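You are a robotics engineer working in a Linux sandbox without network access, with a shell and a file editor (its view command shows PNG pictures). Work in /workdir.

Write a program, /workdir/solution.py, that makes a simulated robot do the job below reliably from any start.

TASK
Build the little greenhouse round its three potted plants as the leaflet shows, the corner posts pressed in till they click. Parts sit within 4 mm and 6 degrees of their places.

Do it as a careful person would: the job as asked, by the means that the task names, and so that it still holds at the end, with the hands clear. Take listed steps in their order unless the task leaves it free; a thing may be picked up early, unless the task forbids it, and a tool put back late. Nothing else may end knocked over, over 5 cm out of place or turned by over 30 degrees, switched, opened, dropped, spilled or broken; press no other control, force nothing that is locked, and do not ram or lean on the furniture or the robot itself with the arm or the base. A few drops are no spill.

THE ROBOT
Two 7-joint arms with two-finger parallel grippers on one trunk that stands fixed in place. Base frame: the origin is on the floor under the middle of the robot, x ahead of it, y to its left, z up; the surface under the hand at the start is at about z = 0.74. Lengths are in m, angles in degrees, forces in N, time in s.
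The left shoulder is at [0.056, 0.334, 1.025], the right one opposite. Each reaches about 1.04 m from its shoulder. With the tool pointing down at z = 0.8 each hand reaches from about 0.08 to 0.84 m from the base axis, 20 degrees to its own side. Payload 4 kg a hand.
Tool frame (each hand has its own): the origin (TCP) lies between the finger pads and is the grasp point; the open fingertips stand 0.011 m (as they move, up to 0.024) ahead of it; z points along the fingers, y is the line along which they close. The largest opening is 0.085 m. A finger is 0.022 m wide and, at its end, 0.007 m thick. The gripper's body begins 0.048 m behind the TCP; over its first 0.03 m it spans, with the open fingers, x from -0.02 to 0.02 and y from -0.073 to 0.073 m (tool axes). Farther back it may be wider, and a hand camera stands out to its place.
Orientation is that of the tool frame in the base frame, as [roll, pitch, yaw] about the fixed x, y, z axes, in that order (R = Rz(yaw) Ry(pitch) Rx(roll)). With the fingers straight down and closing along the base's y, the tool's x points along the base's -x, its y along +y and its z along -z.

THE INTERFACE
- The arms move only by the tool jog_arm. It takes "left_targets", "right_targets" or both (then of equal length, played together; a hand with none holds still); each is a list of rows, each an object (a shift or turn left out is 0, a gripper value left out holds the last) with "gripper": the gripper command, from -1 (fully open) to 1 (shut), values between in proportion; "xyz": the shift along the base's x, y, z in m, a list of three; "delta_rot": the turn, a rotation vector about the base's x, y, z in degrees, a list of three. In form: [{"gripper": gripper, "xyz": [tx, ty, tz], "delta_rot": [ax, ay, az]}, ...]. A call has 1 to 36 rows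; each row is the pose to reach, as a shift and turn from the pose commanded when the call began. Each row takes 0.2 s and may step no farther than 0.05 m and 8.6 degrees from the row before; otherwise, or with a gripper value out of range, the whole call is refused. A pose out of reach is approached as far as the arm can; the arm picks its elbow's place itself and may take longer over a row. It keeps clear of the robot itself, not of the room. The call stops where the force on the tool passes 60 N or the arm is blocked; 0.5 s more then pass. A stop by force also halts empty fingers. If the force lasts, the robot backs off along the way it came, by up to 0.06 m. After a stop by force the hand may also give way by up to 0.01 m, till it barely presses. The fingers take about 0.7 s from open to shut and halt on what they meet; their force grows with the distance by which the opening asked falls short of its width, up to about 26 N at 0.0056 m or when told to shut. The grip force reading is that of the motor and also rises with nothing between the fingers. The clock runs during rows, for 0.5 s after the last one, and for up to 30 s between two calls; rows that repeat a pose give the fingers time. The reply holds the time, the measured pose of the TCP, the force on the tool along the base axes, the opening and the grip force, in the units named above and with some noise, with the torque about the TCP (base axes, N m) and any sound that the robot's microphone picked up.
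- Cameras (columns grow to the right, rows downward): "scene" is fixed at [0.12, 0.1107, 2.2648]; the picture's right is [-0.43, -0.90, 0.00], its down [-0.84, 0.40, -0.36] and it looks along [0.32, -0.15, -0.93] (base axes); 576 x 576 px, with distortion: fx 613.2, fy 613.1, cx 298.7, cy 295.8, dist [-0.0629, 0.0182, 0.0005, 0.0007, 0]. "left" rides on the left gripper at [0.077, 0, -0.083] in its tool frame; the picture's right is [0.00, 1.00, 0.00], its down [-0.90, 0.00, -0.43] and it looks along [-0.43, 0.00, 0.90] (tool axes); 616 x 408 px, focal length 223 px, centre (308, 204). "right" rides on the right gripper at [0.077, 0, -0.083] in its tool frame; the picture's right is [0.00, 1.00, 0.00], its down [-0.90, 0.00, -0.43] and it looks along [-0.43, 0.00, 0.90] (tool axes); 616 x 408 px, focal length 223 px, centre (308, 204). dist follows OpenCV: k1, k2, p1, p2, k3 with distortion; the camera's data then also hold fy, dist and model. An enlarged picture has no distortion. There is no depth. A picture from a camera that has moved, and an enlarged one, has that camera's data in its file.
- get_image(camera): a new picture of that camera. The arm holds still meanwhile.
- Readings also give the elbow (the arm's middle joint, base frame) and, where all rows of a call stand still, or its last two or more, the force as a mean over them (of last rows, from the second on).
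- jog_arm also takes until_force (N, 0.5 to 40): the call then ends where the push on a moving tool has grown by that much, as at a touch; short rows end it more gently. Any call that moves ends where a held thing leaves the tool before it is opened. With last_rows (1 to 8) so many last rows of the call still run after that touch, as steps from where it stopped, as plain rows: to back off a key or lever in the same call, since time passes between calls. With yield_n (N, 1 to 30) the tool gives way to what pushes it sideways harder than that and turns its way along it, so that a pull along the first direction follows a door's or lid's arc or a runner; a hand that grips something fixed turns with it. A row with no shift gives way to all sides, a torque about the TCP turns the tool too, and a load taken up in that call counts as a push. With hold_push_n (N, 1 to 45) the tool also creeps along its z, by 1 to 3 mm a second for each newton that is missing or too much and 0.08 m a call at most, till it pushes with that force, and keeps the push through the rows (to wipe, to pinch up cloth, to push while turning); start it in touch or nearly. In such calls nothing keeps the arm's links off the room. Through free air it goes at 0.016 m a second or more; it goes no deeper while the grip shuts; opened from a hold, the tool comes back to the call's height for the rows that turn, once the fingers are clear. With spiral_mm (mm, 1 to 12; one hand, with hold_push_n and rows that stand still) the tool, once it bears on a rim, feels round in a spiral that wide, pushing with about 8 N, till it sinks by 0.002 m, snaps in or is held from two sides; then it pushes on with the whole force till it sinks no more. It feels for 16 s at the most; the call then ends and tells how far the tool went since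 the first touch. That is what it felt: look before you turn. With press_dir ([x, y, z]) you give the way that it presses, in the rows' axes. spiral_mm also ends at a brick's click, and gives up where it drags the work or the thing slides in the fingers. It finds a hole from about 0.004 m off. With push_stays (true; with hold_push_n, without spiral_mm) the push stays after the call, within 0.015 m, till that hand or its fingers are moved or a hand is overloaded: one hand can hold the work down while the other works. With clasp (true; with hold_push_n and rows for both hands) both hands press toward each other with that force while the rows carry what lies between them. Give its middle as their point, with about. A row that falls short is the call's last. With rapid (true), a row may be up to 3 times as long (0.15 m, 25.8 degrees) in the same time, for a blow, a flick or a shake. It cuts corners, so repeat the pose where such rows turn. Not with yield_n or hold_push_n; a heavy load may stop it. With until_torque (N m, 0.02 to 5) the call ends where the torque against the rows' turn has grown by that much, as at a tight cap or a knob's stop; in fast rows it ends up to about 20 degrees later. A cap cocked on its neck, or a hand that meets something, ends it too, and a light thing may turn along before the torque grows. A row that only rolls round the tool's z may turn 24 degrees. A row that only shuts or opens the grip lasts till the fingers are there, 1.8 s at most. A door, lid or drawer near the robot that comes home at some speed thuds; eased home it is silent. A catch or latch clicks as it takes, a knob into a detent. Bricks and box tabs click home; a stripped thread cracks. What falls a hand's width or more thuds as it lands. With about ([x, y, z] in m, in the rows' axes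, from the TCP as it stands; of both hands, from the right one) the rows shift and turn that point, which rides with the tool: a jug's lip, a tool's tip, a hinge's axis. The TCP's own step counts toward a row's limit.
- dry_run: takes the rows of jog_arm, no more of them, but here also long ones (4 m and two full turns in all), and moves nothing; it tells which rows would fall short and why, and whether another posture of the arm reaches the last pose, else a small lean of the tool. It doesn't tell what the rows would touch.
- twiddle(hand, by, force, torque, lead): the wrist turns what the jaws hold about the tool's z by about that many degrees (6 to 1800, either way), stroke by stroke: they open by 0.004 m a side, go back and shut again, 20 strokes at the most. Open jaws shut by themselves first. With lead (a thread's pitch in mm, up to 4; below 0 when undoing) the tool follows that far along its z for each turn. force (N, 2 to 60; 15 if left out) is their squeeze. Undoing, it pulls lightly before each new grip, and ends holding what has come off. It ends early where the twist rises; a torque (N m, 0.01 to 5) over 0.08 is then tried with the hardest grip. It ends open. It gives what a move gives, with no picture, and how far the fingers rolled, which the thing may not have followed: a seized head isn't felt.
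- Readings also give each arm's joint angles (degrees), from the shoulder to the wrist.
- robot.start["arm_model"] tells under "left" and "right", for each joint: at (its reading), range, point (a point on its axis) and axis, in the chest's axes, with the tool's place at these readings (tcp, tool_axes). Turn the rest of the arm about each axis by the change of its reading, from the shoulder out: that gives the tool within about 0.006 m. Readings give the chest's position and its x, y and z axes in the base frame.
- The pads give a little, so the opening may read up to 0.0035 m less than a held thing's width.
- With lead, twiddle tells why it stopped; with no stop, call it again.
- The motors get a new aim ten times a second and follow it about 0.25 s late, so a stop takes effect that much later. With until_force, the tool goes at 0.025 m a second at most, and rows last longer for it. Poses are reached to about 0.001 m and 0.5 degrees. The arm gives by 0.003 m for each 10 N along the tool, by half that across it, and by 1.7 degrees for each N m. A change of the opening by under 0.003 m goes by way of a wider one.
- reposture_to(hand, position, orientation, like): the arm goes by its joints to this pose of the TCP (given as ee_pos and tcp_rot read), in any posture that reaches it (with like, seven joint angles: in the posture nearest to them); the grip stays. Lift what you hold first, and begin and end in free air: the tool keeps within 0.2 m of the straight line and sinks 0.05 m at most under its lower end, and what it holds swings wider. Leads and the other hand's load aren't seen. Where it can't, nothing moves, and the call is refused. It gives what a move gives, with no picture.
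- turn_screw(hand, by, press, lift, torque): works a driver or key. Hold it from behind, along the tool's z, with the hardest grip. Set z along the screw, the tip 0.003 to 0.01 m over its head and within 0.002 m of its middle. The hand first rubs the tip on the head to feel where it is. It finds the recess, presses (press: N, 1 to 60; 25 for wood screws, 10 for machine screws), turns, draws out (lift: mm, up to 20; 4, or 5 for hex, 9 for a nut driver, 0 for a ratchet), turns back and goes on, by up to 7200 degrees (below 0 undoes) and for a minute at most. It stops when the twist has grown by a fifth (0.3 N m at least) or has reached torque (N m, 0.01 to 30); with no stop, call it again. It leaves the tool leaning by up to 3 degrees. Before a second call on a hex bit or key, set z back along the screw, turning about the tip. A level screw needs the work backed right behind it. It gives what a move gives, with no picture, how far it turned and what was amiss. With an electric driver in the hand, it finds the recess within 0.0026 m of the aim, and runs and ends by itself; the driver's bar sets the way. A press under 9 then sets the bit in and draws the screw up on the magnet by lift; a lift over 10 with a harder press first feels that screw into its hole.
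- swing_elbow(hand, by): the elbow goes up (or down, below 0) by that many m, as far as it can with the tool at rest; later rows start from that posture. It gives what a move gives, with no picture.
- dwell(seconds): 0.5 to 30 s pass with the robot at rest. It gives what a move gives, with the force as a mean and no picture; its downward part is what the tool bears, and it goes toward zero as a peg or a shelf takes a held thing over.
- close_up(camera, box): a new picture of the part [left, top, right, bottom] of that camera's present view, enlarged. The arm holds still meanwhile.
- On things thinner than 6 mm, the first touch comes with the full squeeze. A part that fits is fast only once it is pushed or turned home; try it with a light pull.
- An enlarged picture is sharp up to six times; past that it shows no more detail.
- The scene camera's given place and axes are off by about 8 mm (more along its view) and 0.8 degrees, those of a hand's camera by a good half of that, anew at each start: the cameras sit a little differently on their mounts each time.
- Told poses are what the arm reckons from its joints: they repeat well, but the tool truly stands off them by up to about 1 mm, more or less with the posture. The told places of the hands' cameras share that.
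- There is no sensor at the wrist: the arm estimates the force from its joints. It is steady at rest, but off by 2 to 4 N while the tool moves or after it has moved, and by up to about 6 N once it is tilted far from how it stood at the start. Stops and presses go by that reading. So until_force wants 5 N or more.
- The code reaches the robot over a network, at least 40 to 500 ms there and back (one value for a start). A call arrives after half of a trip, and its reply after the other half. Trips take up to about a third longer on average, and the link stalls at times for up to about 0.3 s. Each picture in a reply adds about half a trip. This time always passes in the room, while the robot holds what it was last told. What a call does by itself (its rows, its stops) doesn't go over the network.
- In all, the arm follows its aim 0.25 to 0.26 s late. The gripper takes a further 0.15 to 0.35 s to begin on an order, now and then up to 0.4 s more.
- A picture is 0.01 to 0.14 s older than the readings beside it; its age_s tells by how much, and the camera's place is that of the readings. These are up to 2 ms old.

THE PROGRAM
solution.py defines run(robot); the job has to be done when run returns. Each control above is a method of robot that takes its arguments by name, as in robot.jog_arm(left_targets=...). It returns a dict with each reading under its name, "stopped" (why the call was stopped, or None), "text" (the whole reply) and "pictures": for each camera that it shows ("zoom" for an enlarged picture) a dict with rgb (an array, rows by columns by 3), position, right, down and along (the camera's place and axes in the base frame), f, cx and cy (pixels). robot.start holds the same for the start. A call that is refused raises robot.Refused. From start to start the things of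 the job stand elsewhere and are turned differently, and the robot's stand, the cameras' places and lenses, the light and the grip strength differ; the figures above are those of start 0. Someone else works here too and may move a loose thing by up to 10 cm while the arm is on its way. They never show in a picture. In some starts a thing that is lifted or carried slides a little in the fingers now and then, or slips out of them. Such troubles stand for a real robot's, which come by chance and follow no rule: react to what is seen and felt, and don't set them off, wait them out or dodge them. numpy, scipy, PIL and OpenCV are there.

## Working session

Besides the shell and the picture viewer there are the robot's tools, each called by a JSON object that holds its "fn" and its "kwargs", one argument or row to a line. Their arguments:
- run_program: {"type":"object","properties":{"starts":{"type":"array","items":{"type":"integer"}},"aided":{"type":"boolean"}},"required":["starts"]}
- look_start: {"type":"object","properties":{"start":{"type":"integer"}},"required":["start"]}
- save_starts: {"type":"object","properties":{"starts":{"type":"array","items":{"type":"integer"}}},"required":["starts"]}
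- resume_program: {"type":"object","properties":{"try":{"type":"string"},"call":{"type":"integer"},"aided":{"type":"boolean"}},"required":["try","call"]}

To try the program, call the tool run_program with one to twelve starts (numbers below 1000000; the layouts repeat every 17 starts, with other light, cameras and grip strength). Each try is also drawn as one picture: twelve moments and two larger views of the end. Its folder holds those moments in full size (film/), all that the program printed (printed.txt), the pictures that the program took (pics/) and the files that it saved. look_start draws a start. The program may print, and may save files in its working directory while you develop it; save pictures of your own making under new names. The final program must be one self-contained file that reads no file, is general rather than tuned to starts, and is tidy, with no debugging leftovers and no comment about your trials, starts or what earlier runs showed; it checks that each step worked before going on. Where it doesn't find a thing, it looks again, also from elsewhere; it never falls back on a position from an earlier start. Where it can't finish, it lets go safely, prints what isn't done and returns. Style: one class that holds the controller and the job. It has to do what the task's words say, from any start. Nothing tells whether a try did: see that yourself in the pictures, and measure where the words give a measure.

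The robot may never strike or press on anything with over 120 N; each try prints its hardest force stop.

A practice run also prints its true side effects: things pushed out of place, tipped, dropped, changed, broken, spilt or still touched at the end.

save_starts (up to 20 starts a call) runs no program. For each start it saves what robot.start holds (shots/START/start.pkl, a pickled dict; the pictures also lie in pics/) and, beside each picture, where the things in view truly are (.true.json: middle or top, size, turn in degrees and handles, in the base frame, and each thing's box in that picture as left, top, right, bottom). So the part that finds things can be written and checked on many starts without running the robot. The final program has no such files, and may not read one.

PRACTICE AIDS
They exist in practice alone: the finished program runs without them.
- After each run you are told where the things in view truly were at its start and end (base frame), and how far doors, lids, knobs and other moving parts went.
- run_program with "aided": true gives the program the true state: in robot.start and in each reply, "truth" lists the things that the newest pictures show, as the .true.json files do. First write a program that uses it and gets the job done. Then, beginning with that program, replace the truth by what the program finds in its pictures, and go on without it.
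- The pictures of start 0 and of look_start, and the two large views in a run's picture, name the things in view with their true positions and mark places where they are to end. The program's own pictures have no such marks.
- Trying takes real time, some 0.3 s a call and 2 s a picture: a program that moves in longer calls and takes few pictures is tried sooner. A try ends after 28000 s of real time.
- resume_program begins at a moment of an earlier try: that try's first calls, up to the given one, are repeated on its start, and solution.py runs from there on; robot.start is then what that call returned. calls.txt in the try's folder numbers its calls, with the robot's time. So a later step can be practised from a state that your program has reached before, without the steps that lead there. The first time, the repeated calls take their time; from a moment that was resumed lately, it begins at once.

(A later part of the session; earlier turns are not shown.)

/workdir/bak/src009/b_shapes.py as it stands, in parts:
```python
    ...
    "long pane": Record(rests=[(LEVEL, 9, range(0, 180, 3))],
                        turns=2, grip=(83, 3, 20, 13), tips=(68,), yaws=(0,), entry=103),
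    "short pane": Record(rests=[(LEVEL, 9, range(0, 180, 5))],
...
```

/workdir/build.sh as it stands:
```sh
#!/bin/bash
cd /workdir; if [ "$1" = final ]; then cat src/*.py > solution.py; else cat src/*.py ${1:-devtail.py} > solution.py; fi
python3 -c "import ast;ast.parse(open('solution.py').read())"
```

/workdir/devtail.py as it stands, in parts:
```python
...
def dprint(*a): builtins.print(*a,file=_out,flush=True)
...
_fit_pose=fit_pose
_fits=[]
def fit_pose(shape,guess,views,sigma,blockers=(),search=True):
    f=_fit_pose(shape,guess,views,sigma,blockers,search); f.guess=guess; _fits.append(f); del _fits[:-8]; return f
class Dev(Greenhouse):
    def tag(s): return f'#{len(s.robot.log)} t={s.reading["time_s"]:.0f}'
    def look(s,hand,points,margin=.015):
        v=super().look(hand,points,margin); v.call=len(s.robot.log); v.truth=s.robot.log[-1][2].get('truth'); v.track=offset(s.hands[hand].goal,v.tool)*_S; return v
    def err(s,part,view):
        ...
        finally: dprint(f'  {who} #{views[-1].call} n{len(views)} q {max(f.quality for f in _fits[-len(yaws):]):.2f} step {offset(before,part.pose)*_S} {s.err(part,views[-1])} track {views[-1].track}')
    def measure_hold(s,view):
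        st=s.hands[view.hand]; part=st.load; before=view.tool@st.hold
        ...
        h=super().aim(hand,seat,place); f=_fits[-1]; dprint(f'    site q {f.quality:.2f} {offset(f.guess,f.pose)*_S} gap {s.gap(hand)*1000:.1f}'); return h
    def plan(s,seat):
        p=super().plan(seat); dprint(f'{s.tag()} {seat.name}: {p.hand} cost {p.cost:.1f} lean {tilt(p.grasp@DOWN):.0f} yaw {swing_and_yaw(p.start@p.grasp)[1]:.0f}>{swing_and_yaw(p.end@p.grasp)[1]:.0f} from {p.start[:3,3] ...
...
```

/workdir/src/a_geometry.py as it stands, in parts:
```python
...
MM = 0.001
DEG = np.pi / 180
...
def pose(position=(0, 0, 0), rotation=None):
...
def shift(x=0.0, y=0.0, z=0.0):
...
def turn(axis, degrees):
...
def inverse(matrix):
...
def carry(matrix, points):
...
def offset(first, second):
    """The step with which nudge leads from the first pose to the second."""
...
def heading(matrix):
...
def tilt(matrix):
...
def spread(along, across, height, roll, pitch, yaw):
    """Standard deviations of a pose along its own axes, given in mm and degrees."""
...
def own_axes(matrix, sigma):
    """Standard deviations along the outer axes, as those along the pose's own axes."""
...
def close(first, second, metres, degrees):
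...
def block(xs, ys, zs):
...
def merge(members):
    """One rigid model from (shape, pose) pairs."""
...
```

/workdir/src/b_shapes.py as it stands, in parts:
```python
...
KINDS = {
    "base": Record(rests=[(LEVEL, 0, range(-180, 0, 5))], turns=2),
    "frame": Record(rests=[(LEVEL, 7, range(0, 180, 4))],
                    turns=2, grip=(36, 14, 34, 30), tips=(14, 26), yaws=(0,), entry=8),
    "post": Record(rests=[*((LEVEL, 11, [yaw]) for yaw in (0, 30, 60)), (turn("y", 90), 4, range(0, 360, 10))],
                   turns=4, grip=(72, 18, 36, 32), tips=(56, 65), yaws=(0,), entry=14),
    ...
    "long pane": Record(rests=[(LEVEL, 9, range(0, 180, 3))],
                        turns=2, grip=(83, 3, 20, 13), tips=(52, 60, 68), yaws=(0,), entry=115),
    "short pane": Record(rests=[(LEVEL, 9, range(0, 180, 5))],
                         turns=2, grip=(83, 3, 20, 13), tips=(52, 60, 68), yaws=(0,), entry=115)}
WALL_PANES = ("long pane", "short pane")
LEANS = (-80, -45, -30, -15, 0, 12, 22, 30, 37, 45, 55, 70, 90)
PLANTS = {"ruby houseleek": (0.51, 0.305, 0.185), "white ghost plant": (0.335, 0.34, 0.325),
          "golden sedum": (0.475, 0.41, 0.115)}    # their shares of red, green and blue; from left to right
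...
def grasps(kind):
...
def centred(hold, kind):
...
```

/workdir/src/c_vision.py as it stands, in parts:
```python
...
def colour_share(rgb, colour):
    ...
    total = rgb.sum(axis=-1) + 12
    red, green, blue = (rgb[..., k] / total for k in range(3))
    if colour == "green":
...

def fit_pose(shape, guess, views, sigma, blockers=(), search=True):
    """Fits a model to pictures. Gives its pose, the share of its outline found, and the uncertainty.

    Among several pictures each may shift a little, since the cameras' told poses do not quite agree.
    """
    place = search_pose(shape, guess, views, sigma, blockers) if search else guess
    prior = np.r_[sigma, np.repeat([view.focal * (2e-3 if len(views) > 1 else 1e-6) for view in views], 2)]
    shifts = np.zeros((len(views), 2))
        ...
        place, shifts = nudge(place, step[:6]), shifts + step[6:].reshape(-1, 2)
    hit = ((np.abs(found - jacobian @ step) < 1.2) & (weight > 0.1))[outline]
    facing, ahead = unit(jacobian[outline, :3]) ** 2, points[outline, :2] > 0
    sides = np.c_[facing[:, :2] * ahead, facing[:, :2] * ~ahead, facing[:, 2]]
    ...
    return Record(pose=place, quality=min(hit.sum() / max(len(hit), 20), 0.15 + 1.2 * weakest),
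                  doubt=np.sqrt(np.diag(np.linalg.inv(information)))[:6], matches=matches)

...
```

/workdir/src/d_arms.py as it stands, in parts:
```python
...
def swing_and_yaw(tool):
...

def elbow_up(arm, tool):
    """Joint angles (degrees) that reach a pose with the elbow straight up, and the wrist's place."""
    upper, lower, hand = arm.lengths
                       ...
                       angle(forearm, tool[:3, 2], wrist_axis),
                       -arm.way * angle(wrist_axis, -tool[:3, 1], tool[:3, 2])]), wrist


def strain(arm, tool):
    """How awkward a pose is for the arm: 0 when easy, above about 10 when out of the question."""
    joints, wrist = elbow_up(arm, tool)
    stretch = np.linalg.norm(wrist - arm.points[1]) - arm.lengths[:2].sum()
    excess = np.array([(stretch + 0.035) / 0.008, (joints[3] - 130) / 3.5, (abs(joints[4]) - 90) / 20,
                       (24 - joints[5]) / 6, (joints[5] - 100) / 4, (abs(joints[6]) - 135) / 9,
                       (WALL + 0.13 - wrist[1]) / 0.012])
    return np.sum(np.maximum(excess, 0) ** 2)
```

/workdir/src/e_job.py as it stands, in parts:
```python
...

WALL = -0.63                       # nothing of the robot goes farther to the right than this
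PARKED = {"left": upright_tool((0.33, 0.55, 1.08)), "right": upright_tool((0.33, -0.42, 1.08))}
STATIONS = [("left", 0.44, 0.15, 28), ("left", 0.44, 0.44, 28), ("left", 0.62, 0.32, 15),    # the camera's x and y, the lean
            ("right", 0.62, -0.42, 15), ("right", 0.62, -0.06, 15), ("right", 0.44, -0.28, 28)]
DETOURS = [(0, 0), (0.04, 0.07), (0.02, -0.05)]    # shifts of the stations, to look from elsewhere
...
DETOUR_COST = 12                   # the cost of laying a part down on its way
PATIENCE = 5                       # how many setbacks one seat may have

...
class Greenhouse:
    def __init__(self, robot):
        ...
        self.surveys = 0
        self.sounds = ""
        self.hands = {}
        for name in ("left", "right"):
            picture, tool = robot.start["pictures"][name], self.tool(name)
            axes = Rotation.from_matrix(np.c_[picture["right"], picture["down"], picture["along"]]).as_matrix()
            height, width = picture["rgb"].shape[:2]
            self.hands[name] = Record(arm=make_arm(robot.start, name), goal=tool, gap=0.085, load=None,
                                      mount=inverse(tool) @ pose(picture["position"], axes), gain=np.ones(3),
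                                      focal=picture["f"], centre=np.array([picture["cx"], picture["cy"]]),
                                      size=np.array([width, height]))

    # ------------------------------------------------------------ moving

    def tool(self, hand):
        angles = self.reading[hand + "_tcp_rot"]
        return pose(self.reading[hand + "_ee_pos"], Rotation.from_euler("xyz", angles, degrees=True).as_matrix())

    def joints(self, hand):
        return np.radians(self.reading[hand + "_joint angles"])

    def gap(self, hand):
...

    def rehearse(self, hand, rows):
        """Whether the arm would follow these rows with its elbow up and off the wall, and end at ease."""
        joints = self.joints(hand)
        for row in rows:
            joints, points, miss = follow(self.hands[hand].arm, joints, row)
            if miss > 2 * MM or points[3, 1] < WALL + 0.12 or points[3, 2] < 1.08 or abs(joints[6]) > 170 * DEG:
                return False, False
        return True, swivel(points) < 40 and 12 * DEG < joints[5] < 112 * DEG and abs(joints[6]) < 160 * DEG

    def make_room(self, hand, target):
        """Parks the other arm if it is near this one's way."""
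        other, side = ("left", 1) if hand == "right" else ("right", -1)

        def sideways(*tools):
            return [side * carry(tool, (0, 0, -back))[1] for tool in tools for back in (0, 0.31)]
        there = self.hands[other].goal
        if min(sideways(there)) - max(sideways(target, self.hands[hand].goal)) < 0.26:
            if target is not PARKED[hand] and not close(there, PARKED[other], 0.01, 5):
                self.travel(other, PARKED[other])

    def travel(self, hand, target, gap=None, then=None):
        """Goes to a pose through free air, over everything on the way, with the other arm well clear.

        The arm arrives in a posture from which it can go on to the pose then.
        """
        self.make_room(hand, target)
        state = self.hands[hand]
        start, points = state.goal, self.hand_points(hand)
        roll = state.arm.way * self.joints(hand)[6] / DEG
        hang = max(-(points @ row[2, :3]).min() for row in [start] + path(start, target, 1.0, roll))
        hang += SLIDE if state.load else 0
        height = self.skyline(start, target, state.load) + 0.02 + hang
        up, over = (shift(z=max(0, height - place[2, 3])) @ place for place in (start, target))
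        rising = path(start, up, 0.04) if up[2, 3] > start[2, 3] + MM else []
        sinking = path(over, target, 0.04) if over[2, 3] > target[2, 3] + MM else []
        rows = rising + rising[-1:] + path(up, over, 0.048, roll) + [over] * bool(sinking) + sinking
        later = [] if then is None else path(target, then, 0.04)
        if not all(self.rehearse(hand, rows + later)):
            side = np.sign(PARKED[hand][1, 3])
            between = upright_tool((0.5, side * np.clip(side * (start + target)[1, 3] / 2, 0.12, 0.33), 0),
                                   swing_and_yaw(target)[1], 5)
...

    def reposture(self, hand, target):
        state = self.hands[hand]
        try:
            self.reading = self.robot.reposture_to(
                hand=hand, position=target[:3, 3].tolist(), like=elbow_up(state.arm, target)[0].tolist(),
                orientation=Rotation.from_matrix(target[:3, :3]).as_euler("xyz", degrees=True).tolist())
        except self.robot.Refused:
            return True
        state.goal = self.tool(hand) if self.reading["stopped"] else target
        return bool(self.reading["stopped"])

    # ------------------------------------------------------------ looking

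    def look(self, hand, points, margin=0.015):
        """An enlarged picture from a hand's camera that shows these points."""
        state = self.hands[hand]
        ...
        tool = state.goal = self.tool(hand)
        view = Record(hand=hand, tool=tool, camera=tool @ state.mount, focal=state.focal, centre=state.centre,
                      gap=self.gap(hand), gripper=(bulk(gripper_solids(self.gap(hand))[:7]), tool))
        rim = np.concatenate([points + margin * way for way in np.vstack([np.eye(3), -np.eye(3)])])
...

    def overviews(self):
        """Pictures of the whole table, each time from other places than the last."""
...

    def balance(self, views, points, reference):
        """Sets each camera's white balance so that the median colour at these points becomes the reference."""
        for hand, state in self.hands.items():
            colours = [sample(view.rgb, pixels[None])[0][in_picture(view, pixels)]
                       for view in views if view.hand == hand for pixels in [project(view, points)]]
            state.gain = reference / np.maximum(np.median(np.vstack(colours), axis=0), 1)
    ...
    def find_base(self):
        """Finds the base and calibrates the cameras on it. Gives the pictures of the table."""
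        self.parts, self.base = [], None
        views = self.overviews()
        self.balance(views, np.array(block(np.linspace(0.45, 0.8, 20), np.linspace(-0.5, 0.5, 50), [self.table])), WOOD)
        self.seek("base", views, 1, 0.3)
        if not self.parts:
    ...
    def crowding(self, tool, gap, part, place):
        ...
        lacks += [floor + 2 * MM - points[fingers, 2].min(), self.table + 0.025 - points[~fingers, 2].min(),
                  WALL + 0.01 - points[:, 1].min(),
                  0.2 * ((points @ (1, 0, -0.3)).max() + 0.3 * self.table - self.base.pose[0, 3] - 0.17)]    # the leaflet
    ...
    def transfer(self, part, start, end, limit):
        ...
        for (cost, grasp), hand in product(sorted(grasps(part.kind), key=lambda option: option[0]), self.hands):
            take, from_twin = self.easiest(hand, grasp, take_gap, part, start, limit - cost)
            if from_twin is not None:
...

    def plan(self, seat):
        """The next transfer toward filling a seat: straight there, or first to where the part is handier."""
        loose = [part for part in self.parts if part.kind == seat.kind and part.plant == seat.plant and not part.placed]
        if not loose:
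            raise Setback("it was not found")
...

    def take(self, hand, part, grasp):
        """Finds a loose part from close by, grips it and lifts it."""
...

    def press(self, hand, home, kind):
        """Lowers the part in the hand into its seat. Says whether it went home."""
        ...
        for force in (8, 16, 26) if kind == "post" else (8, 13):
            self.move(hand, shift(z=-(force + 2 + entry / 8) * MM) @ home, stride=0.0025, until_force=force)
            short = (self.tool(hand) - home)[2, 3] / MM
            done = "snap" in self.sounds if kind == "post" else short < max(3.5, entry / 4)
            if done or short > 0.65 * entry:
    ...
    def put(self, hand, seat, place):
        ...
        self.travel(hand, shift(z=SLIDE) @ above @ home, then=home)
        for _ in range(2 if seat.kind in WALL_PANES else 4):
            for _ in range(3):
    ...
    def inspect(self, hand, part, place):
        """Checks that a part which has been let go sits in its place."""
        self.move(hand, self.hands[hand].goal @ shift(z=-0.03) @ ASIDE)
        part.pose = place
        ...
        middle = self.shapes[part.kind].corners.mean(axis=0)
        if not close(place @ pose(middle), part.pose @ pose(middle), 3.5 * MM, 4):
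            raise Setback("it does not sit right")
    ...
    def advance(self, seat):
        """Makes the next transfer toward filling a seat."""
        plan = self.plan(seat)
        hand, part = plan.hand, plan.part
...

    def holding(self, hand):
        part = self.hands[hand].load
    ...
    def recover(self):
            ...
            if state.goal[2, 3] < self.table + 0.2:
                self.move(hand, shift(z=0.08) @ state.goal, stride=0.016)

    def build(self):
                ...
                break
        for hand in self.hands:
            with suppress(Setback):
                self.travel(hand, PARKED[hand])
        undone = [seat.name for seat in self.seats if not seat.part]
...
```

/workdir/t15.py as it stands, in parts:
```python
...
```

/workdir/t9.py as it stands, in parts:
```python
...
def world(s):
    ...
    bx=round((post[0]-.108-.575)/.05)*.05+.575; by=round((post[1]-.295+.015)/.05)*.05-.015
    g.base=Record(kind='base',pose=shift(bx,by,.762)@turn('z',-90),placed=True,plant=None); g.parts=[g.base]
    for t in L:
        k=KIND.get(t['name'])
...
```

View /workdir/v/a.png

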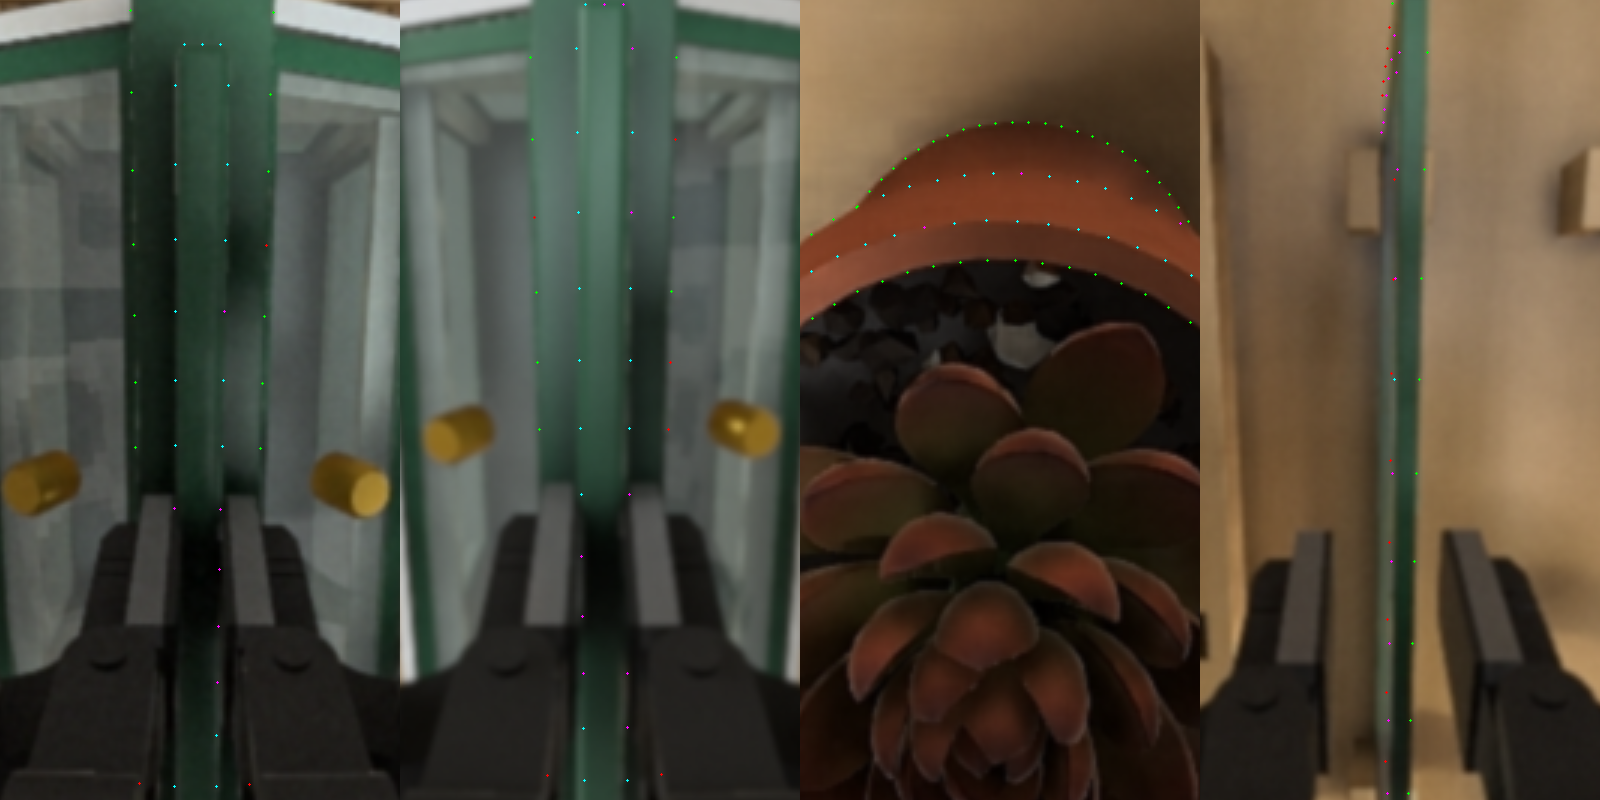

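```bash
cd /workdir && python3 - <<'EOF'
def rep(a,b,cnt=1):
    global s
    assert s.count(a)==cnt,(a,s.count(a)); s=s.replace(a,b)
def between(a,b,new):
    global s
    i=s.index(a); j=s.index(b,i); s=s[:i]+new+s[j:]

p='src/c_vision.py'; s=open(p).read()
rep('''    """Fits a model to pictures. Gives its pose, the share of its outline found, and the uncertainty.
''','''    """Fits a model to pictures. Gives its pose, the share of its outline found, and how all its edges agree.
''')
rep('def fit_pose(shape, guess, views, sigma, blockers=(), search=True):','def fit_pose(shape, guess, views, sigma, blockers=()):')
rep('    place = search_pose(shape, guess, views, sigma, blockers) if search else guess\n','    place = search_pose(shape, guess, views, sigma, blockers)\n')
rep('''    hit = ((np.abs(found - jacobian @ step) < 1.2) & (weight > 0.1))[outline]
''','''    miss = np.abs(found - jacobian @ step)
    hit = ((miss < 1.2) & (weight > 0.1))[outline]
''')
rep('''doubt=np.sqrt(np.diag(np.linalg.inv(information)))[:6], matches=matches)''','''agreement=weight @ np.exp(-miss ** 2) / max(len(miss), 20), matches=matches)''')
open(p,'w').write(s)

p='src/b_shapes.py'; s=open(p).read()
rep('entry=115','entry=103',2)
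rep('WALL_PANES = ("long pane", "short pane")\n','''WALL_PANES = ("long pane", "short pane")
EDGE_ON = (*WALL_PANES, "cap")    # the hand that holds these sees too little of them
''')
open(p,'w').write(s)

p='src/d_arms.py'; s=open(p).read()
rep('''def elbow_up(arm, tool):
    """Joint angles (degrees) that reach a pose with the elbow straight up, and the wrist's place."""''','''def links(elbow, wrist, tool):
    """Points along the forearm and the hand, and in the hand's camera."""
    return np.vstack([np.linspace(elbow, wrist, 4), np.linspace(wrist, tool[:3, 3], 5), carry(tool, (0.06, 0, -0.1))])


def apart(first, second):
    return np.linalg.norm(first[:, None] - second, axis=2).min()


def elbow_up(arm, tool):
    """Joint angles (degrees) that reach a pose with the elbow straight up, and the elbow's and wrist's places."""''')
rep('''-tool[:3, 1], tool[:3, 2])]), wrist
''','''-tool[:3, 1], tool[:3, 2])]), wrist - lower * forearm, wrist
''')
rep('''    joints, wrist = elbow_up(arm, tool)
''','''    joints, elbow, wrist = elbow_up(arm, tool)
''')
rep('''(WALL + 0.13 - wrist[1]) / 0.012])''','''(arm.wall + 0.13 - wrist[1]) / 0.012, (0.26 - apart(links(elbow, wrist, tool), arm.other)) / 0.015])''')
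open(p,'w').write(s)

p='src/e_job.py'; s=open(p).read()
between('WALL = -0.63','STATIONS','''OTHER = {"left": "right", "right": "left"}
SIDE = {"left": 1, "right": -1}
NEAREST_WALL = -0.48               # the y of the wall on the right is taken to be this till it is seen
''')
rep('''("right", 0.62, -0.42, 15), ("right", 0.62, -0.06, 15), ("right", 0.44, -0.28, 28)]''','''("right", 0.62, -0.42, 15), ("right", 0.62, -0.06, 15), ("right", 0.47, -0.28, 20)]''')
between('ASIDE = ','SLIDE =','''ASIDE = 0.03                       # how far beside that it first looks at the part
''')
rep('PATIENCE = 5 ','PATIENCE = 6 ')
rep('''        self.sounds = ""
        self.hands = {}
''','''        self.sounds = ""
        self.attempts = []
        self.hands = {}
''')
rep('''                                      size=np.array([width, height]))
''','''                                      size=np.array([width, height]))
        self.set_wall(NEAREST_WALL)

    def set_wall(self, wall):
        """Tells the arms where the wall is, where they park, and where the other one then is."""
        self.wall = wall
        for hand, spot in (("left", (0.33, 0.6, 1.08)), ("right", (0.42, wall + 0.2, 1.08))):
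            state = self.hands[hand]
            state.arm.wall, state.parked = wall, upright_tool(spot)
            self.hands[OTHER[hand]].arm.other = links(*elbow_up(state.arm, state.parked)[1:], state.parked)
''')
between('    def rehearse(self','    def reposture(self','''    def rehearse(self, hand, rows):
        """How the arm would follow these rows.

        Tells whether its elbow stays up and off the wall, whether it also ends at ease, and how near
        it comes to the other arm.
        """
        other = OTHER[hand]
        tool, points, _ = forward(self.hands[other].arm, self.joints(other))
        there, joints, safe, room = links(points[3], points[5], tool), self.joints(hand), True, np.inf
        for row in rows:
            joints, points, miss = follow(self.hands[hand].arm, joints, row)
            safe &= miss < 2 * MM and points[3, 1] > self.wall + 0.1 and points[3, 2] > 1.08 and abs(joints[6]) < 170 * DEG
            room = min(room, apart(links(points[3], points[5], row), there))
        easy = safe and swivel(points) < 40 and 12 * DEG < joints[5] < 112 * DEG and abs(joints[6]) < 160 * DEG
        return Record(safe=safe, easy=easy, room=room)

    def make_room(self, hand, rows):
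        """Parks the other arm if these rows would come near it."""
        other = self.hands[OTHER[hand]]
        if self.rehearse(hand, rows).room < (0.18 if other.watching else 0.25) and not other.load:
            if not close(other.goal, other.parked, 0.01, 5):
                self.travel(OTHER[hand], other.parked)

    def travel(self, hand, target, gap=None, then=None):
        """Goes to a pose through free air, over everything on the way, with the other arm well clear.

        The arm arrives in a posture from which it can go on to the pose then.
        """
        state = self.hands[hand]
        start, points, state.watching = state.goal, self.hand_points(hand), False
        roll = state.arm.way * self.joints(hand)[6] / DEG
        hang = max(-(points @ row[2, :3]).min() for row in [start] + path(start, target, 1.0, roll))
        hang += SLIDE if state.load else 0
        height = self.skyline(start, target, state.load) + 0.02 + hang
        up, over = (shift(z=max(0, height - place[2, 3])) @ place for place in (start, target))
        rising = path(start, up, 0.04) if up[2, 3] > start[2, 3] + MM else []
        sinking = [over] + path(over, target, 0.04) if over[2, 3] > target[2, 3] + MM else []
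        rows = rising + rising[-1:] + path(up, over, 0.048, roll) + sinking
        later = [] if then is None else path(target, then, 0.04)
        if not self.rehearse(hand, rows + later).easy:
            sideways = SIDE[hand] * np.clip(SIDE[hand] * (start + target)[1, 3] / 2, 0.12, 0.33)
            between = upright_tool((0.5, max(sideways, self.wall + 0.22), 0), swing_and_yaw(target)[1], 5)
            between[2, 3] = max(self.skyline(between, target, state.load) + 0.02 + hang, height) + 0.07
            there = rising + rising[-1:] + path(up, between, 0.048, roll)
            onward = path(between, over, 0.048) + sinking
            rows = there + onward
            if not self.rehearse(hand, rows + later).easy:
                self.go(hand, there if self.rehearse(hand, there).safe else rising, target)
                self.reposture(hand, between)
                rows = onward
        self.go(hand, rows, target, gap, later)

    def go(self, hand, rows, target, gap=None, later=()):
        if target is not self.hands[hand].parked and rows:
            self.make_room(hand, [*rows, *later])
        if self.jog(hand, rows, gap):
            raise Setback("it slipped out of the fingers" if self.hands[hand].load and not self.holding(hand)
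                          else f"the {hand} arm was stopped on its way")

''')
between('    def reposture(self','    # ------------------------------------------------------------ looking','''    def reposture(self, hand, target):
        """Goes to a pose by the joints, so that the elbow comes straight up."""
        state = self.hands[hand]
        with suppress(self.robot.Refused):
            self.reading = self.robot.reposture_to(
                hand=hand, position=target[:3, 3].tolist(), like=elbow_up(state.arm, target)[0].tolist(),
                orientation=Rotation.from_matrix(target[:3, :3]).as_euler("xyz", degrees=True).tolist())
        state.goal = self.tool(hand)
        if not close(state.goal, target, 0.005, 2):
            raise Setback(f"the {hand} arm could not change its posture")

''')
rep('goal=tool, gap=0.085, load=None,\n','goal=tool, gap=0.085, load=None, watching=False,\n')
rep('''    def look(self, hand, points, margin=0.015):
        """An enlarged picture from a hand's camera that shows these points."""''','''    def look(self, hand, points, margin=0.015, lenience=0.45):
        """An enlarged picture from a hand's camera that shows these points.

        lenience is how much an edge counts in it that has not the part's colour, as in shade or glare.
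        """''')
rep('''centre=state.centre,
                      gap=''','''centre=state.centre, lenience=lenience,
                      gap=''')
between('    def overviews(self','    def balance(self','''    def watch(self, hand):
        """Brings a free hand to where its camera sees the greenhouse from the side."""
        if not self.hands[hand].watching:
            spot = (0.42, self.base.pose[1, 3] + 0.31 * SIDE[hand], self.table + 0.29)
            self.travel(hand, upright_tool(spot, 110 * SIDE[hand], -35), gap=0.085)
            self.hands[hand].watching = True

    def find_wall(self):
        """Finds where the wooden table ends at the wall."""
        self.travel("right", upright_tool((0.55, NEAREST_WALL + 0.22, self.table + 0.32), 0, 25), gap=0.085)
        ys = np.arange(-0.72, -0.38, 0.005)
        points = np.array(block(np.linspace(0.6, 0.85, 20), ys, [self.table]))
        view = self.look("right", points)
        colours = sample(view.image, project(view, points).reshape(-1, len(ys), 2))
        warmth = np.percentile((colours[..., 0] - colours[..., 2]) / (colours.sum(axis=-1) + 12), 75, axis=0)
        self.set_wall(ys[np.argmax(warmth > (warmth.min() + warmth.max()) / 2)])

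    def overviews(self):
        """Pictures of the whole table, each time from other places than the last."""
        dx, dy = DETOURS[self.surveys % len(DETOURS)]
        self.surveys += 1
        views = []
        for hand, x, y, lean in STATIONS:
            y, tool = max(y + dy, self.wall + 0.19), upright_tool((0, 0, 0), 0, lean)
            self.travel(hand, pose((x + dx, y, self.table + 0.42) - (tool @ self.hands[hand].mount)[:3, 3]) @ tool, gap=0.085)
            for near, far, top in ((0.31, 0.62, 0), (0.57, 0.81, 0.11)):
                views.append(self.look(hand, np.array([(near, y, self.table), (far, y, self.table + top)]), 0, 0))
        return views

''')
rep('''        self.parts, self.base = [], None
        views = self.overviews()
''','''        self.parts, self.base = [], None
        self.find_wall()
        views = self.overviews()
''')
rep('WALL + 0.01 - points','self.wall + 0.015 - points')
rep('''            take, from_twin = self.easiest''','''            failures = sum(tried.hand == hand and close(tried.grasp, grasp, 0.05, 10) for tried in self.attempts)
            cost += 5 * max(0, failures - 1)
            take, from_twin = self.easiest''')
between('    def take(self','    def press(self','''    def examine(self, part):
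        """Settles from close by on which of its sides a part lies."""
        hand = "left" if part.pose[1, 3] > self.base.pose[1, 3] - 0.1 else "right"
        middle, views = pose(self.shapes[part.kind].corners.mean(axis=0)), []
        spot = (part.pose @ middle)[:3, 3]
        for yaw, lean in ((-60 * SIDE[hand], 45), (0, 10)):
            self.view_from(hand, spot, yaw, lean, 0.22)
            views.append(self.look_at(hand, part, 0.03))
        guesses = [pose(spot) @ turn("z", heading(part.pose) + yaw) @ turned @ inverse(middle)
                   for turned, _, _ in KINDS[part.kind].rests for yaw in (0, 180)]
        fit = max((self.fit(part, guess, views, spread(4, 4, 4, 2, 2, 2)) for guess in guesses), key=lambda fit: fit.agreement)
        if fit.quality < 0.5:
            raise Setback("it is not where it was expected")
        part.pose = fit.pose

    def beside(self, hand, tool):
        """A pose a little to one side of this one, the easier for the arm."""
        return min((tool @ shift(y=way * ASIDE) for way in (1, -1)), key=lambda pose: strain(self.hands[hand].arm, pose))

    def take(self, hand, part, grasp):
        """Finds a loose part from close by, grips it and lifts it."""
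        state, (_, width, gap, _) = self.hands[hand], KINDS[part.kind].grip
        self.travel(hand, self.beside(hand, part.pose @ grasp @ HOVER), gap * MM, then=part.pose @ grasp)
        first = self.look_at(hand, part, 0.025)
        self.measure(part, [first], own_axes(part.pose, spread(4, 4, 3, 1.5, 1.5, 8 if part.kind == "post" else 3)),
                     (0, -30, 30) if part.kind == "post" else (0,))
        self.move(hand, part.pose @ grasp @ HOVER, part.pose @ grasp @ shift(z=-0.065))
        if self.move(hand, part.pose @ grasp, stride=0.005, until_force=8):
            if not close(state.goal, part.pose @ grasp, 4 * MM, 3):
                raise Setback("the fingers met something on their way to it")
            grasp = inverse(part.pose) @ shift(z=MM) @ state.goal
        second, sigma = self.look_at(hand, part), spread(1.5, 1.5, 1.5, 1, 1, 2)
        seen_first = part.pose
        self.measure(part, [second], sigma)
        if close(seen_first, part.pose, 2.5 * MM, 5):
            with suppress(Setback):
                self.measure(part, [first, second], sigma)
        self.move(hand, part.pose @ grasp, stride=0.005)
        self.jog(hand, [state.goal], gap=0)
        state.load, state.origin = part, part.pose
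        state.hold = centred(inverse(self.tool(hand)) @ part.pose, part.kind)
        if not -4.5 < self.gap(hand) / MM - width < 2.5:
            raise Setback("the fingers did not close on it")
        if self.move(hand, shift(z=0.03) @ state.goal, stride=0.006):
            raise Setback("it could not be lifted")

    def measure_hold(self, views):
        """Finds how the part lies in the fingers, in which it may have slid or turned."""
        state, part = self.hands[views[0].hand], self.hands[views[0].hand].load
        if not self.holding(views[0].hand):
            raise Setback("it slipped out of the fingers")
        pivot = shift(z=KINDS[part.kind].grip[0] * MM)
        shape, guess = merge([(self.shapes[part.kind], inverse(pivot))]), part.pose @ pivot
        play = 1.5 * len(views)
        sigma = np.hypot(own_axes(state.hold, spread(play, 0.4, play, 0.4, play + 0.5, 0.4)),
                         own_axes(guess, spread(0, 0, 2, *((1.5, 1.5, 3) if part.kind == "roof pane" else (0, 0, 0)))))
        fits = [fit_pose(shape, shift(z=-slide * MM) @ guess, views, sigma, [views[0].gripper, *self.bodies(part)])
                for slide in (0, 5, 10, 15, 20, 25, -6)]
        fit = max(fits, key=lambda fit: fit.agreement * (1.2 if fit is fits[0] else 1))
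        if fit.quality < 0.35:
            raise Setback("it has shifted in the fingers")
        part.pose = fit.pose @ inverse(pivot)
        state.hold = inverse(views[0].tool) @ part.pose

    def aim(self, hand, seat, place):
        """Looks at the part in the hand and at its seat. Gives the tool's pose that brings them together."""
        state, part = self.hands[hand], self.hands[hand].load
        support, corners = next(other for other in self.parts if other.kind == seat.on), self.shapes[part.kind].corners
        both = np.vstack([carry(state.goal @ state.hold, corners), carry(place, corners)])
        views = [self.look(name, both, 0.03) for name in (hand, OTHER[hand])[:1 + (part.kind in EDGE_ON)]]
        part.pose = views[0].tool @ state.hold
        fixed = [support] + [other for other in self.parts if other.placed and other.kind == "post" and seat.on == "base"]
        site = merge([(self.shapes[other.kind], inverse(support.pose) @ other.pose) for other in fixed])
        seen = []
        for view, sigma in zip(views, (spread(1, 1, 0.7, 0.15, 0.15, 0.3), spread(2, 2, 2, 0.15, 0.15, 0.3))):
            fit = fit_pose(site, support.pose, [view], sigma, [views[0].gripper, *self.bodies(*fixed)])
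            seen.append(fit.pose if fit.quality > 0.3 else support.pose)
            view.camera = seen[0] @ inverse(seen[-1]) @ view.camera    # so that both cameras agree on the seat
        self.measure_hold(views)
        return seen[0] @ inverse(support.pose) @ place @ inverse(state.hold)

''')
rep('(force + 2 + entry / 8)','(force + 4)')
rep('short < max(3.5, entry / 4)','short < 3.5')
rep('range(2 if seat.kind in WALL_PANES else 4)','range(3)')
rep('''self.move(hand, self.hands[hand].goal @ shift(z=-0.03) @ ASIDE)''','''self.move(hand, self.beside(hand, self.hands[hand].goal @ shift(z=-0.03)))''')
rep('3.5 * MM, 4):','4 * MM, 5):')
between('        plan = self.plan(seat)','    def holding(self','''        for part in self.loose(seat) if seat.kind == "cap" else []:    # from afar its sides look alike
            self.examine(part)
        plan = self.plan(seat)
        self.attempts.append(plan)
        hand, part = plan.hand, plan.part
        if plan.final and part.kind in EDGE_ON:
            self.watch(OTHER[hand])
        part.pose = plan.start
        self.take(hand, part, plan.grasp)
        if not plan.final:
            return self.set_down(hand, plan.end)
        self.put(hand, seat, plan.end)
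        self.release(hand)
        if part.kind != "post":    # a post has clicked
            self.inspect(hand, part, plan.end)
        part.pose, part.placed, seat.part, self.attempts = plan.end, True, part, []

''')
rep('''    def plan(self, seat):''','''    def loose(self, seat):
        return [part for part in self.parts if part.kind == seat.kind and part.plant == seat.plant and not part.placed]

    def plan(self, seat):''')
rep('''        loose = [part for part in self.parts if part.kind == seat.kind and part.plant == seat.plant and not part.placed]
        if not''','''        loose = self.loose(seat)
        if not''')
rep('''                self.move(hand, shift(z=0.08) @ state.goal, stride=0.016)''','''                self.move(hand, state.goal @ shift(z=-0.07), stride=0.012)''')
rep('''        for hand in self.hands:
            with suppress(Setback):
                self.travel(hand, PARKED[hand])''','''        for hand, state in self.hands.items():
            with suppress(Setback):
                self.travel(hand, state.parked)''')
open(p,'w').write(s)

p='devtail.py'; s=open(p).read()
rep('''def fit_pose(shape,guess,views,sigma,blockers=(),search=True):
    f=_fit_pose(shape,guess,views,sigma,blockers,search);''','''def fit_pose(shape,guess,views,sigma,blockers=()):
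    f=_fit_pose(shape,guess,views,sigma,blockers);''')
rep('del _fits[:-8]','del _fits[:-12]')
rep('''    def look(s,hand,points,margin=.015):
        v=super().look(hand,points,margin);''','''    def find_wall(s): super().find_wall(); dprint(s.tag(),'survey wall',s.wall)
    def examine(s,part):
        try: super().examine(part)
        finally: dprint(s.tag(),'examine',[(round(tilt(f.pose)),round(f.quality,2),round(f.agreement,2)) for f in _fits[-4:]])
    def look(s,hand,points,margin=.015,lenience=.45):
        v=super().look(hand,points,margin,lenience);''')
between('    def measure_hold(s,view):','    def plan(s,seat):','''    def measure_hold(s,views):
        view=views[0]; st=s.hands[view.hand]; part=st.load; before=part.pose
        for f in _fits[-len(views):]: dprint(f'    site q {f.quality:.2f} {offset(f.guess,f.pose)*_S}')
        s.robot.cases.append(dict(who='aim',kind=part.kind,guess=before,sigma=None,yaws=None,calls=[v.call for v in views],cameras=[v.camera for v in views],others=[(p.kind,p.pose,p.placed) for p in s.parts if p is not part],mounts={h:(x.mount,x.gain) for h,x in s.hands.items()}))
        try: super().measure_hold(views)
        finally: dprint(f'  aim #{view.call} n{len(views)} q {max(f.quality for f in _fits[-7:]):.2f} step {offset(before,part.pose)*_S} {s.err(part,view)} track {view.track} qs',[round(f.agreement*100) for f in _fits[-7:]])
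''')
open(p,'w').write(s)
p='t9.py'; s=open(p).read()
rep("g.parts=[g.base]\n","g.parts=[g.base]; g.set_wall(by-.625)\n")
open(p,'w').write(s)
EOF
./build.sh; grep -n "PARKED\|WALL\b" src/*.py; time python3 t9.py
```

```text
src/e_job.py:5:NEAREST_WALL = -0.48               # the y of the wall on the right is taken to be this till it is seen
src/e_job.py:43:        self.set_wall(NEAREST_WALL)
src/e_job.py:233:        self.travel("right", upright_tool((0.55, NEAREST_WALL + 0.22, self.table + 0.32), 0, 25), gap=0.085)
0 [ 0.675 -0.015] 4s far wall pane L8(45) y-90>-90 t45>45;
1 [ 0.625 -0.015] 5s potted white ghost plant R7(45) y86>90 t35>45; near roof pane R11(30) y-153>27 t30>15;
2 [ 0.575 -0.015] 3s 
3 [0.625 0.085] 3s 
4 [ 0.625 -0.015] 4s 
5 [0.575 0.085] 4s near roof pane R11(30) y-143>27 t30>15;
6 [0.625 0.085] 3s 
7 [ 0.625 -0.015] 4s 
8 [ 0.675 -0.015] 4s far wall pane L8(45) y-90>-90 t45>45;
9 [ 0.625 -0.015] 4s 
10 [0.625 0.085] 26s potted ruby houseleek R8(90) y-88>-43 t11>11 STAGE [0.454 0.004 0.757]; potted ruby houseleek R6(45) y-42>0 t35>45; near roof pane R2(22) y-28>-28 t22>22 STAGE [0.475 0.035 0.74 ]; ridge cap L10(12) y-72>-90 t49>12;
11 [0.575 0.085] 18s potted ruby houseleek R8(90) y-96>-51 t9>9 STAGE [0.408 0.158 0.758]; potted ruby houseleek R6(45) y-52>0 t36>45;
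12 [ 0.675 -0.015] 39s potted golden sedum R8(90) y-99>-54 t10>10 STAGE [ 0.509 -0.091  0.757]; potted golden sedum R7(45) y-54>60 t35>45; far wall pane L8(45) y-90>-90 t45>45;
13 [0.575 0.035] 3s 
14 [0.625 0.135] 4s 
15 [0.675 0.085] 4s roof frame R9(30) y90>90 t30>30;
16 [0.675 0.085] 4s roof frame R18(30) y86>90 t30>30;
real	1m18.041s
user	2m17.043s
sys	0m0.220s
```

```bash
cd /workdir && cat > t22.py <<'EOF'
from t9 import *
for s in (16,15,0):
    g=world(s); arm=g.hands['right'].arm; part=[p for p in g.parts if p.kind=='frame'][0]; print(s,arm.lengths,part.pose[:3,3],g.wall)
    for c,gr in list(grasps('frame'))[:13]:
        lean=np.degrees(np.arcsin(gr[0,2]))
        if not 10<lean<40: continue
        tool=max([part.pose@turn('z',k)@gr for k in (0,180)],key=lambda t:t[1,2]); o=f'{lean:3.0f}'
        for T in (tool,tool@HOVER,shift(z=.13)@tool):
            j,e,w=elbow_up(arm,T); o+=f' | stretch {1000*(np.linalg.norm(w-arm.points[1])-arm.lengths[:2].sum()):4.0f} wall {1000*(w[1]-g.wall):4.0f} s {strain(arm,T):4.1f}'
        print(o)
EOF
python3 t22.py; python3 t15.py 010_start16 325 330; python3 t15.py 010_start0 322 335 | head -12
```

```text
16 [0.421 0.314 0.31 ] [ 0.773 -0.233  0.749] -0.54
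 12 | stretch  -23 wall  242 s  2.2 | stretch  -10 wall  221 s 10.0 | stretch    0 wall  242 s 20.3
 22 | stretch  -29 wall  190 s  0.6 | stretch  -17 wall  153 s  5.0 | stretch   -8 wall  190 s 11.4
 30 | stretch  -31 wall  151 s  0.3 | stretch  -20 wall  101 s  9.4 | stretch  -13 wall  151 s  7.3
 37 | stretch  -31 wall  120 s  1.0 | stretch  -19 wall   60 s 38.0 | stretch  -17 wall  120 s  5.8
15 [0.421 0.314 0.31 ] [ 0.735 -0.205  0.749] -0.54
 12 | stretch  -54 wall  270 s  0.0 | stretch  -40 wall  249 s  0.0 | stretch  -30 wall  270 s  0.4
 22 | stretch  -59 wall  218 s  0.0 | stretch  -45 wall  180 s  0.0 | stretch  -37 wall  218 s  0.0
 30 | stretch  -60 wall  179 s  0.0 | stretch  -46 wall  129 s  0.0 | stretch  -41 wall  179 s  0.0
 37 | stretch  -58 wall  147 s  0.0 | stretch  -45 wall   87 s 12.7 | stretch  -44 wall  147 s  0.0
0 [0.421 0.314 0.31 ] [ 0.779 -0.366  0.749] -0.64
 12 | stretch   44 wall  234 s 99.7 | stretch   75 wall  221 s 199.6 | stretch   65 wall  234 s 170.4
 22 | stretch   87 wall  202 s 242.6 | stretch  130 wall  179 s 445.6 | stretch  105 wall  202 s 333.6
 30 | stretch  120 wall  178 s 394.8 | stretch  171 wall  147 s 696.1 | stretch  134 wall  178 s 489.6
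 37 | stretch  147 wall  158 s 548.0 | stretch  204 wall  121 s 942.9 | stretch  157 wall  158 s 636.5
326 right 11 526.2 [ 0.501 -0.329  0.936] [-180.   -5.   86.] gap 0.0607 q [-25.  28. -31.  96.  10.  60.  78.] elb [ 0.23 -0.42  1.4 ] 
327 right 0 529.3 [ 0.5   -0.33   0.937] [-180.   -5.   86.] gap 0.0607 q [-4. 24.  0. 98. -6. 59. 93.] elb [ 0.23 -0.35  1.41] 
328 right 7 532.2 [ 0.789 -0.298  0.868] [180. -36.  86.] gap 0.0337 q [-12.  82. -10.   1. -26.  99.  92.] elb [ 0.47 -0.42  1.08] 
329 left 5 534.1 [0.649 0.08  1.006] [180. -12.  90.] gap 0.0128 q [  34.   59.   40.   21.  -23.  108. -107.] elb [0.36 0.13 1.24] 
330 right 5 536.1 [ 0.787 -0.298  0.9  ] [179. -36.  86.] gap 0.0337 q [-12.  80.  -6.   2. -30. 100.  91.] elb [ 0.46 -0.42  1.1 ] 
322 left 6 491.6 [ 0.62  -0.017  0.897] [179. -12. -90.] gap 0.013 q [ 19.  53. -19.  54.   4.  69.  59.] elb [0.38 0.23 1.28] 
323 left 1 492.5 [ 0.589 -0.01   0.927] [179. -12. -90.] gap 0.013 q [ 19.  47. -19.  61.   4.  68.  58.] elb [0.35 0.24 1.31] 
324 left 1 493.2 [ 0.59  -0.01   0.926] [179. -12. -90.] gap 0.013 q [ 19.  47. -19.  61.   4.  68.  58.] elb [0.35 0.24 1.31] 
326 left 14 496.9 [0.33 0.55 1.08] [180.   0.   0.] gap 0.013 q [-28.   5.  13.  95.  -1.  80.  41.] elb [0.09 0.35 1.44] 
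327 right 10 500.3 [ 0.72  -0.358  0.874] [-180.  -30.  -38.] gap 0.0338 q [ 17.  44.  17.  84.  16.  33. -57.] elb [ 0.34 -0.25  1.33] 
328 right 1 501.8 [ 0.72  -0.357  0.874] [-180.  -30.  -38.] gap 0.0338 q [ 17.  44.  17.  84.  16.  33. -57.] elb [ 0.34 -0.25  1.33] 
330 right 3 503.9 [ 0.753 -0.346  0.844] [180. -30. -38.] gap 0.0338 q [ 16.  50.  16.  76.  15.  35. -57.] elb [ 0.37 -0.24  1.29] 
331 right 13 507.0 [ 0.778 -0.366  0.787] [180. -30. -38.] gap 0.0338 q [ 13.  58.  16.  71.  14.  31. -56.] elb [ 0.41 -0.25  1.25] 
332 right 1 508.6 [ 0.778 -0.366  0.786] [180. -30. -38.] gap 0.0338 q [ 14.  58.  16.  72.  14.  31. -56.] elb [ 0.41 -0.25  1.25] 
334 right 1 509.5 [ 0.779 -0.365  0.788] [-180.  -30.  -38.] gap 0.0338 q [ 13.  58.  16.  71.  14.  31. -56.] elb [ 0.41 -0.25  1.25] 
335 right 1 510.7 [ 0.779 -0.365  0.787] [-180.  -30.  -38.] gap 0.014 q [ 13.  58.  16.  71.  14.  31. -56.] elb [ 0.41 -0.25  1.25] 
```

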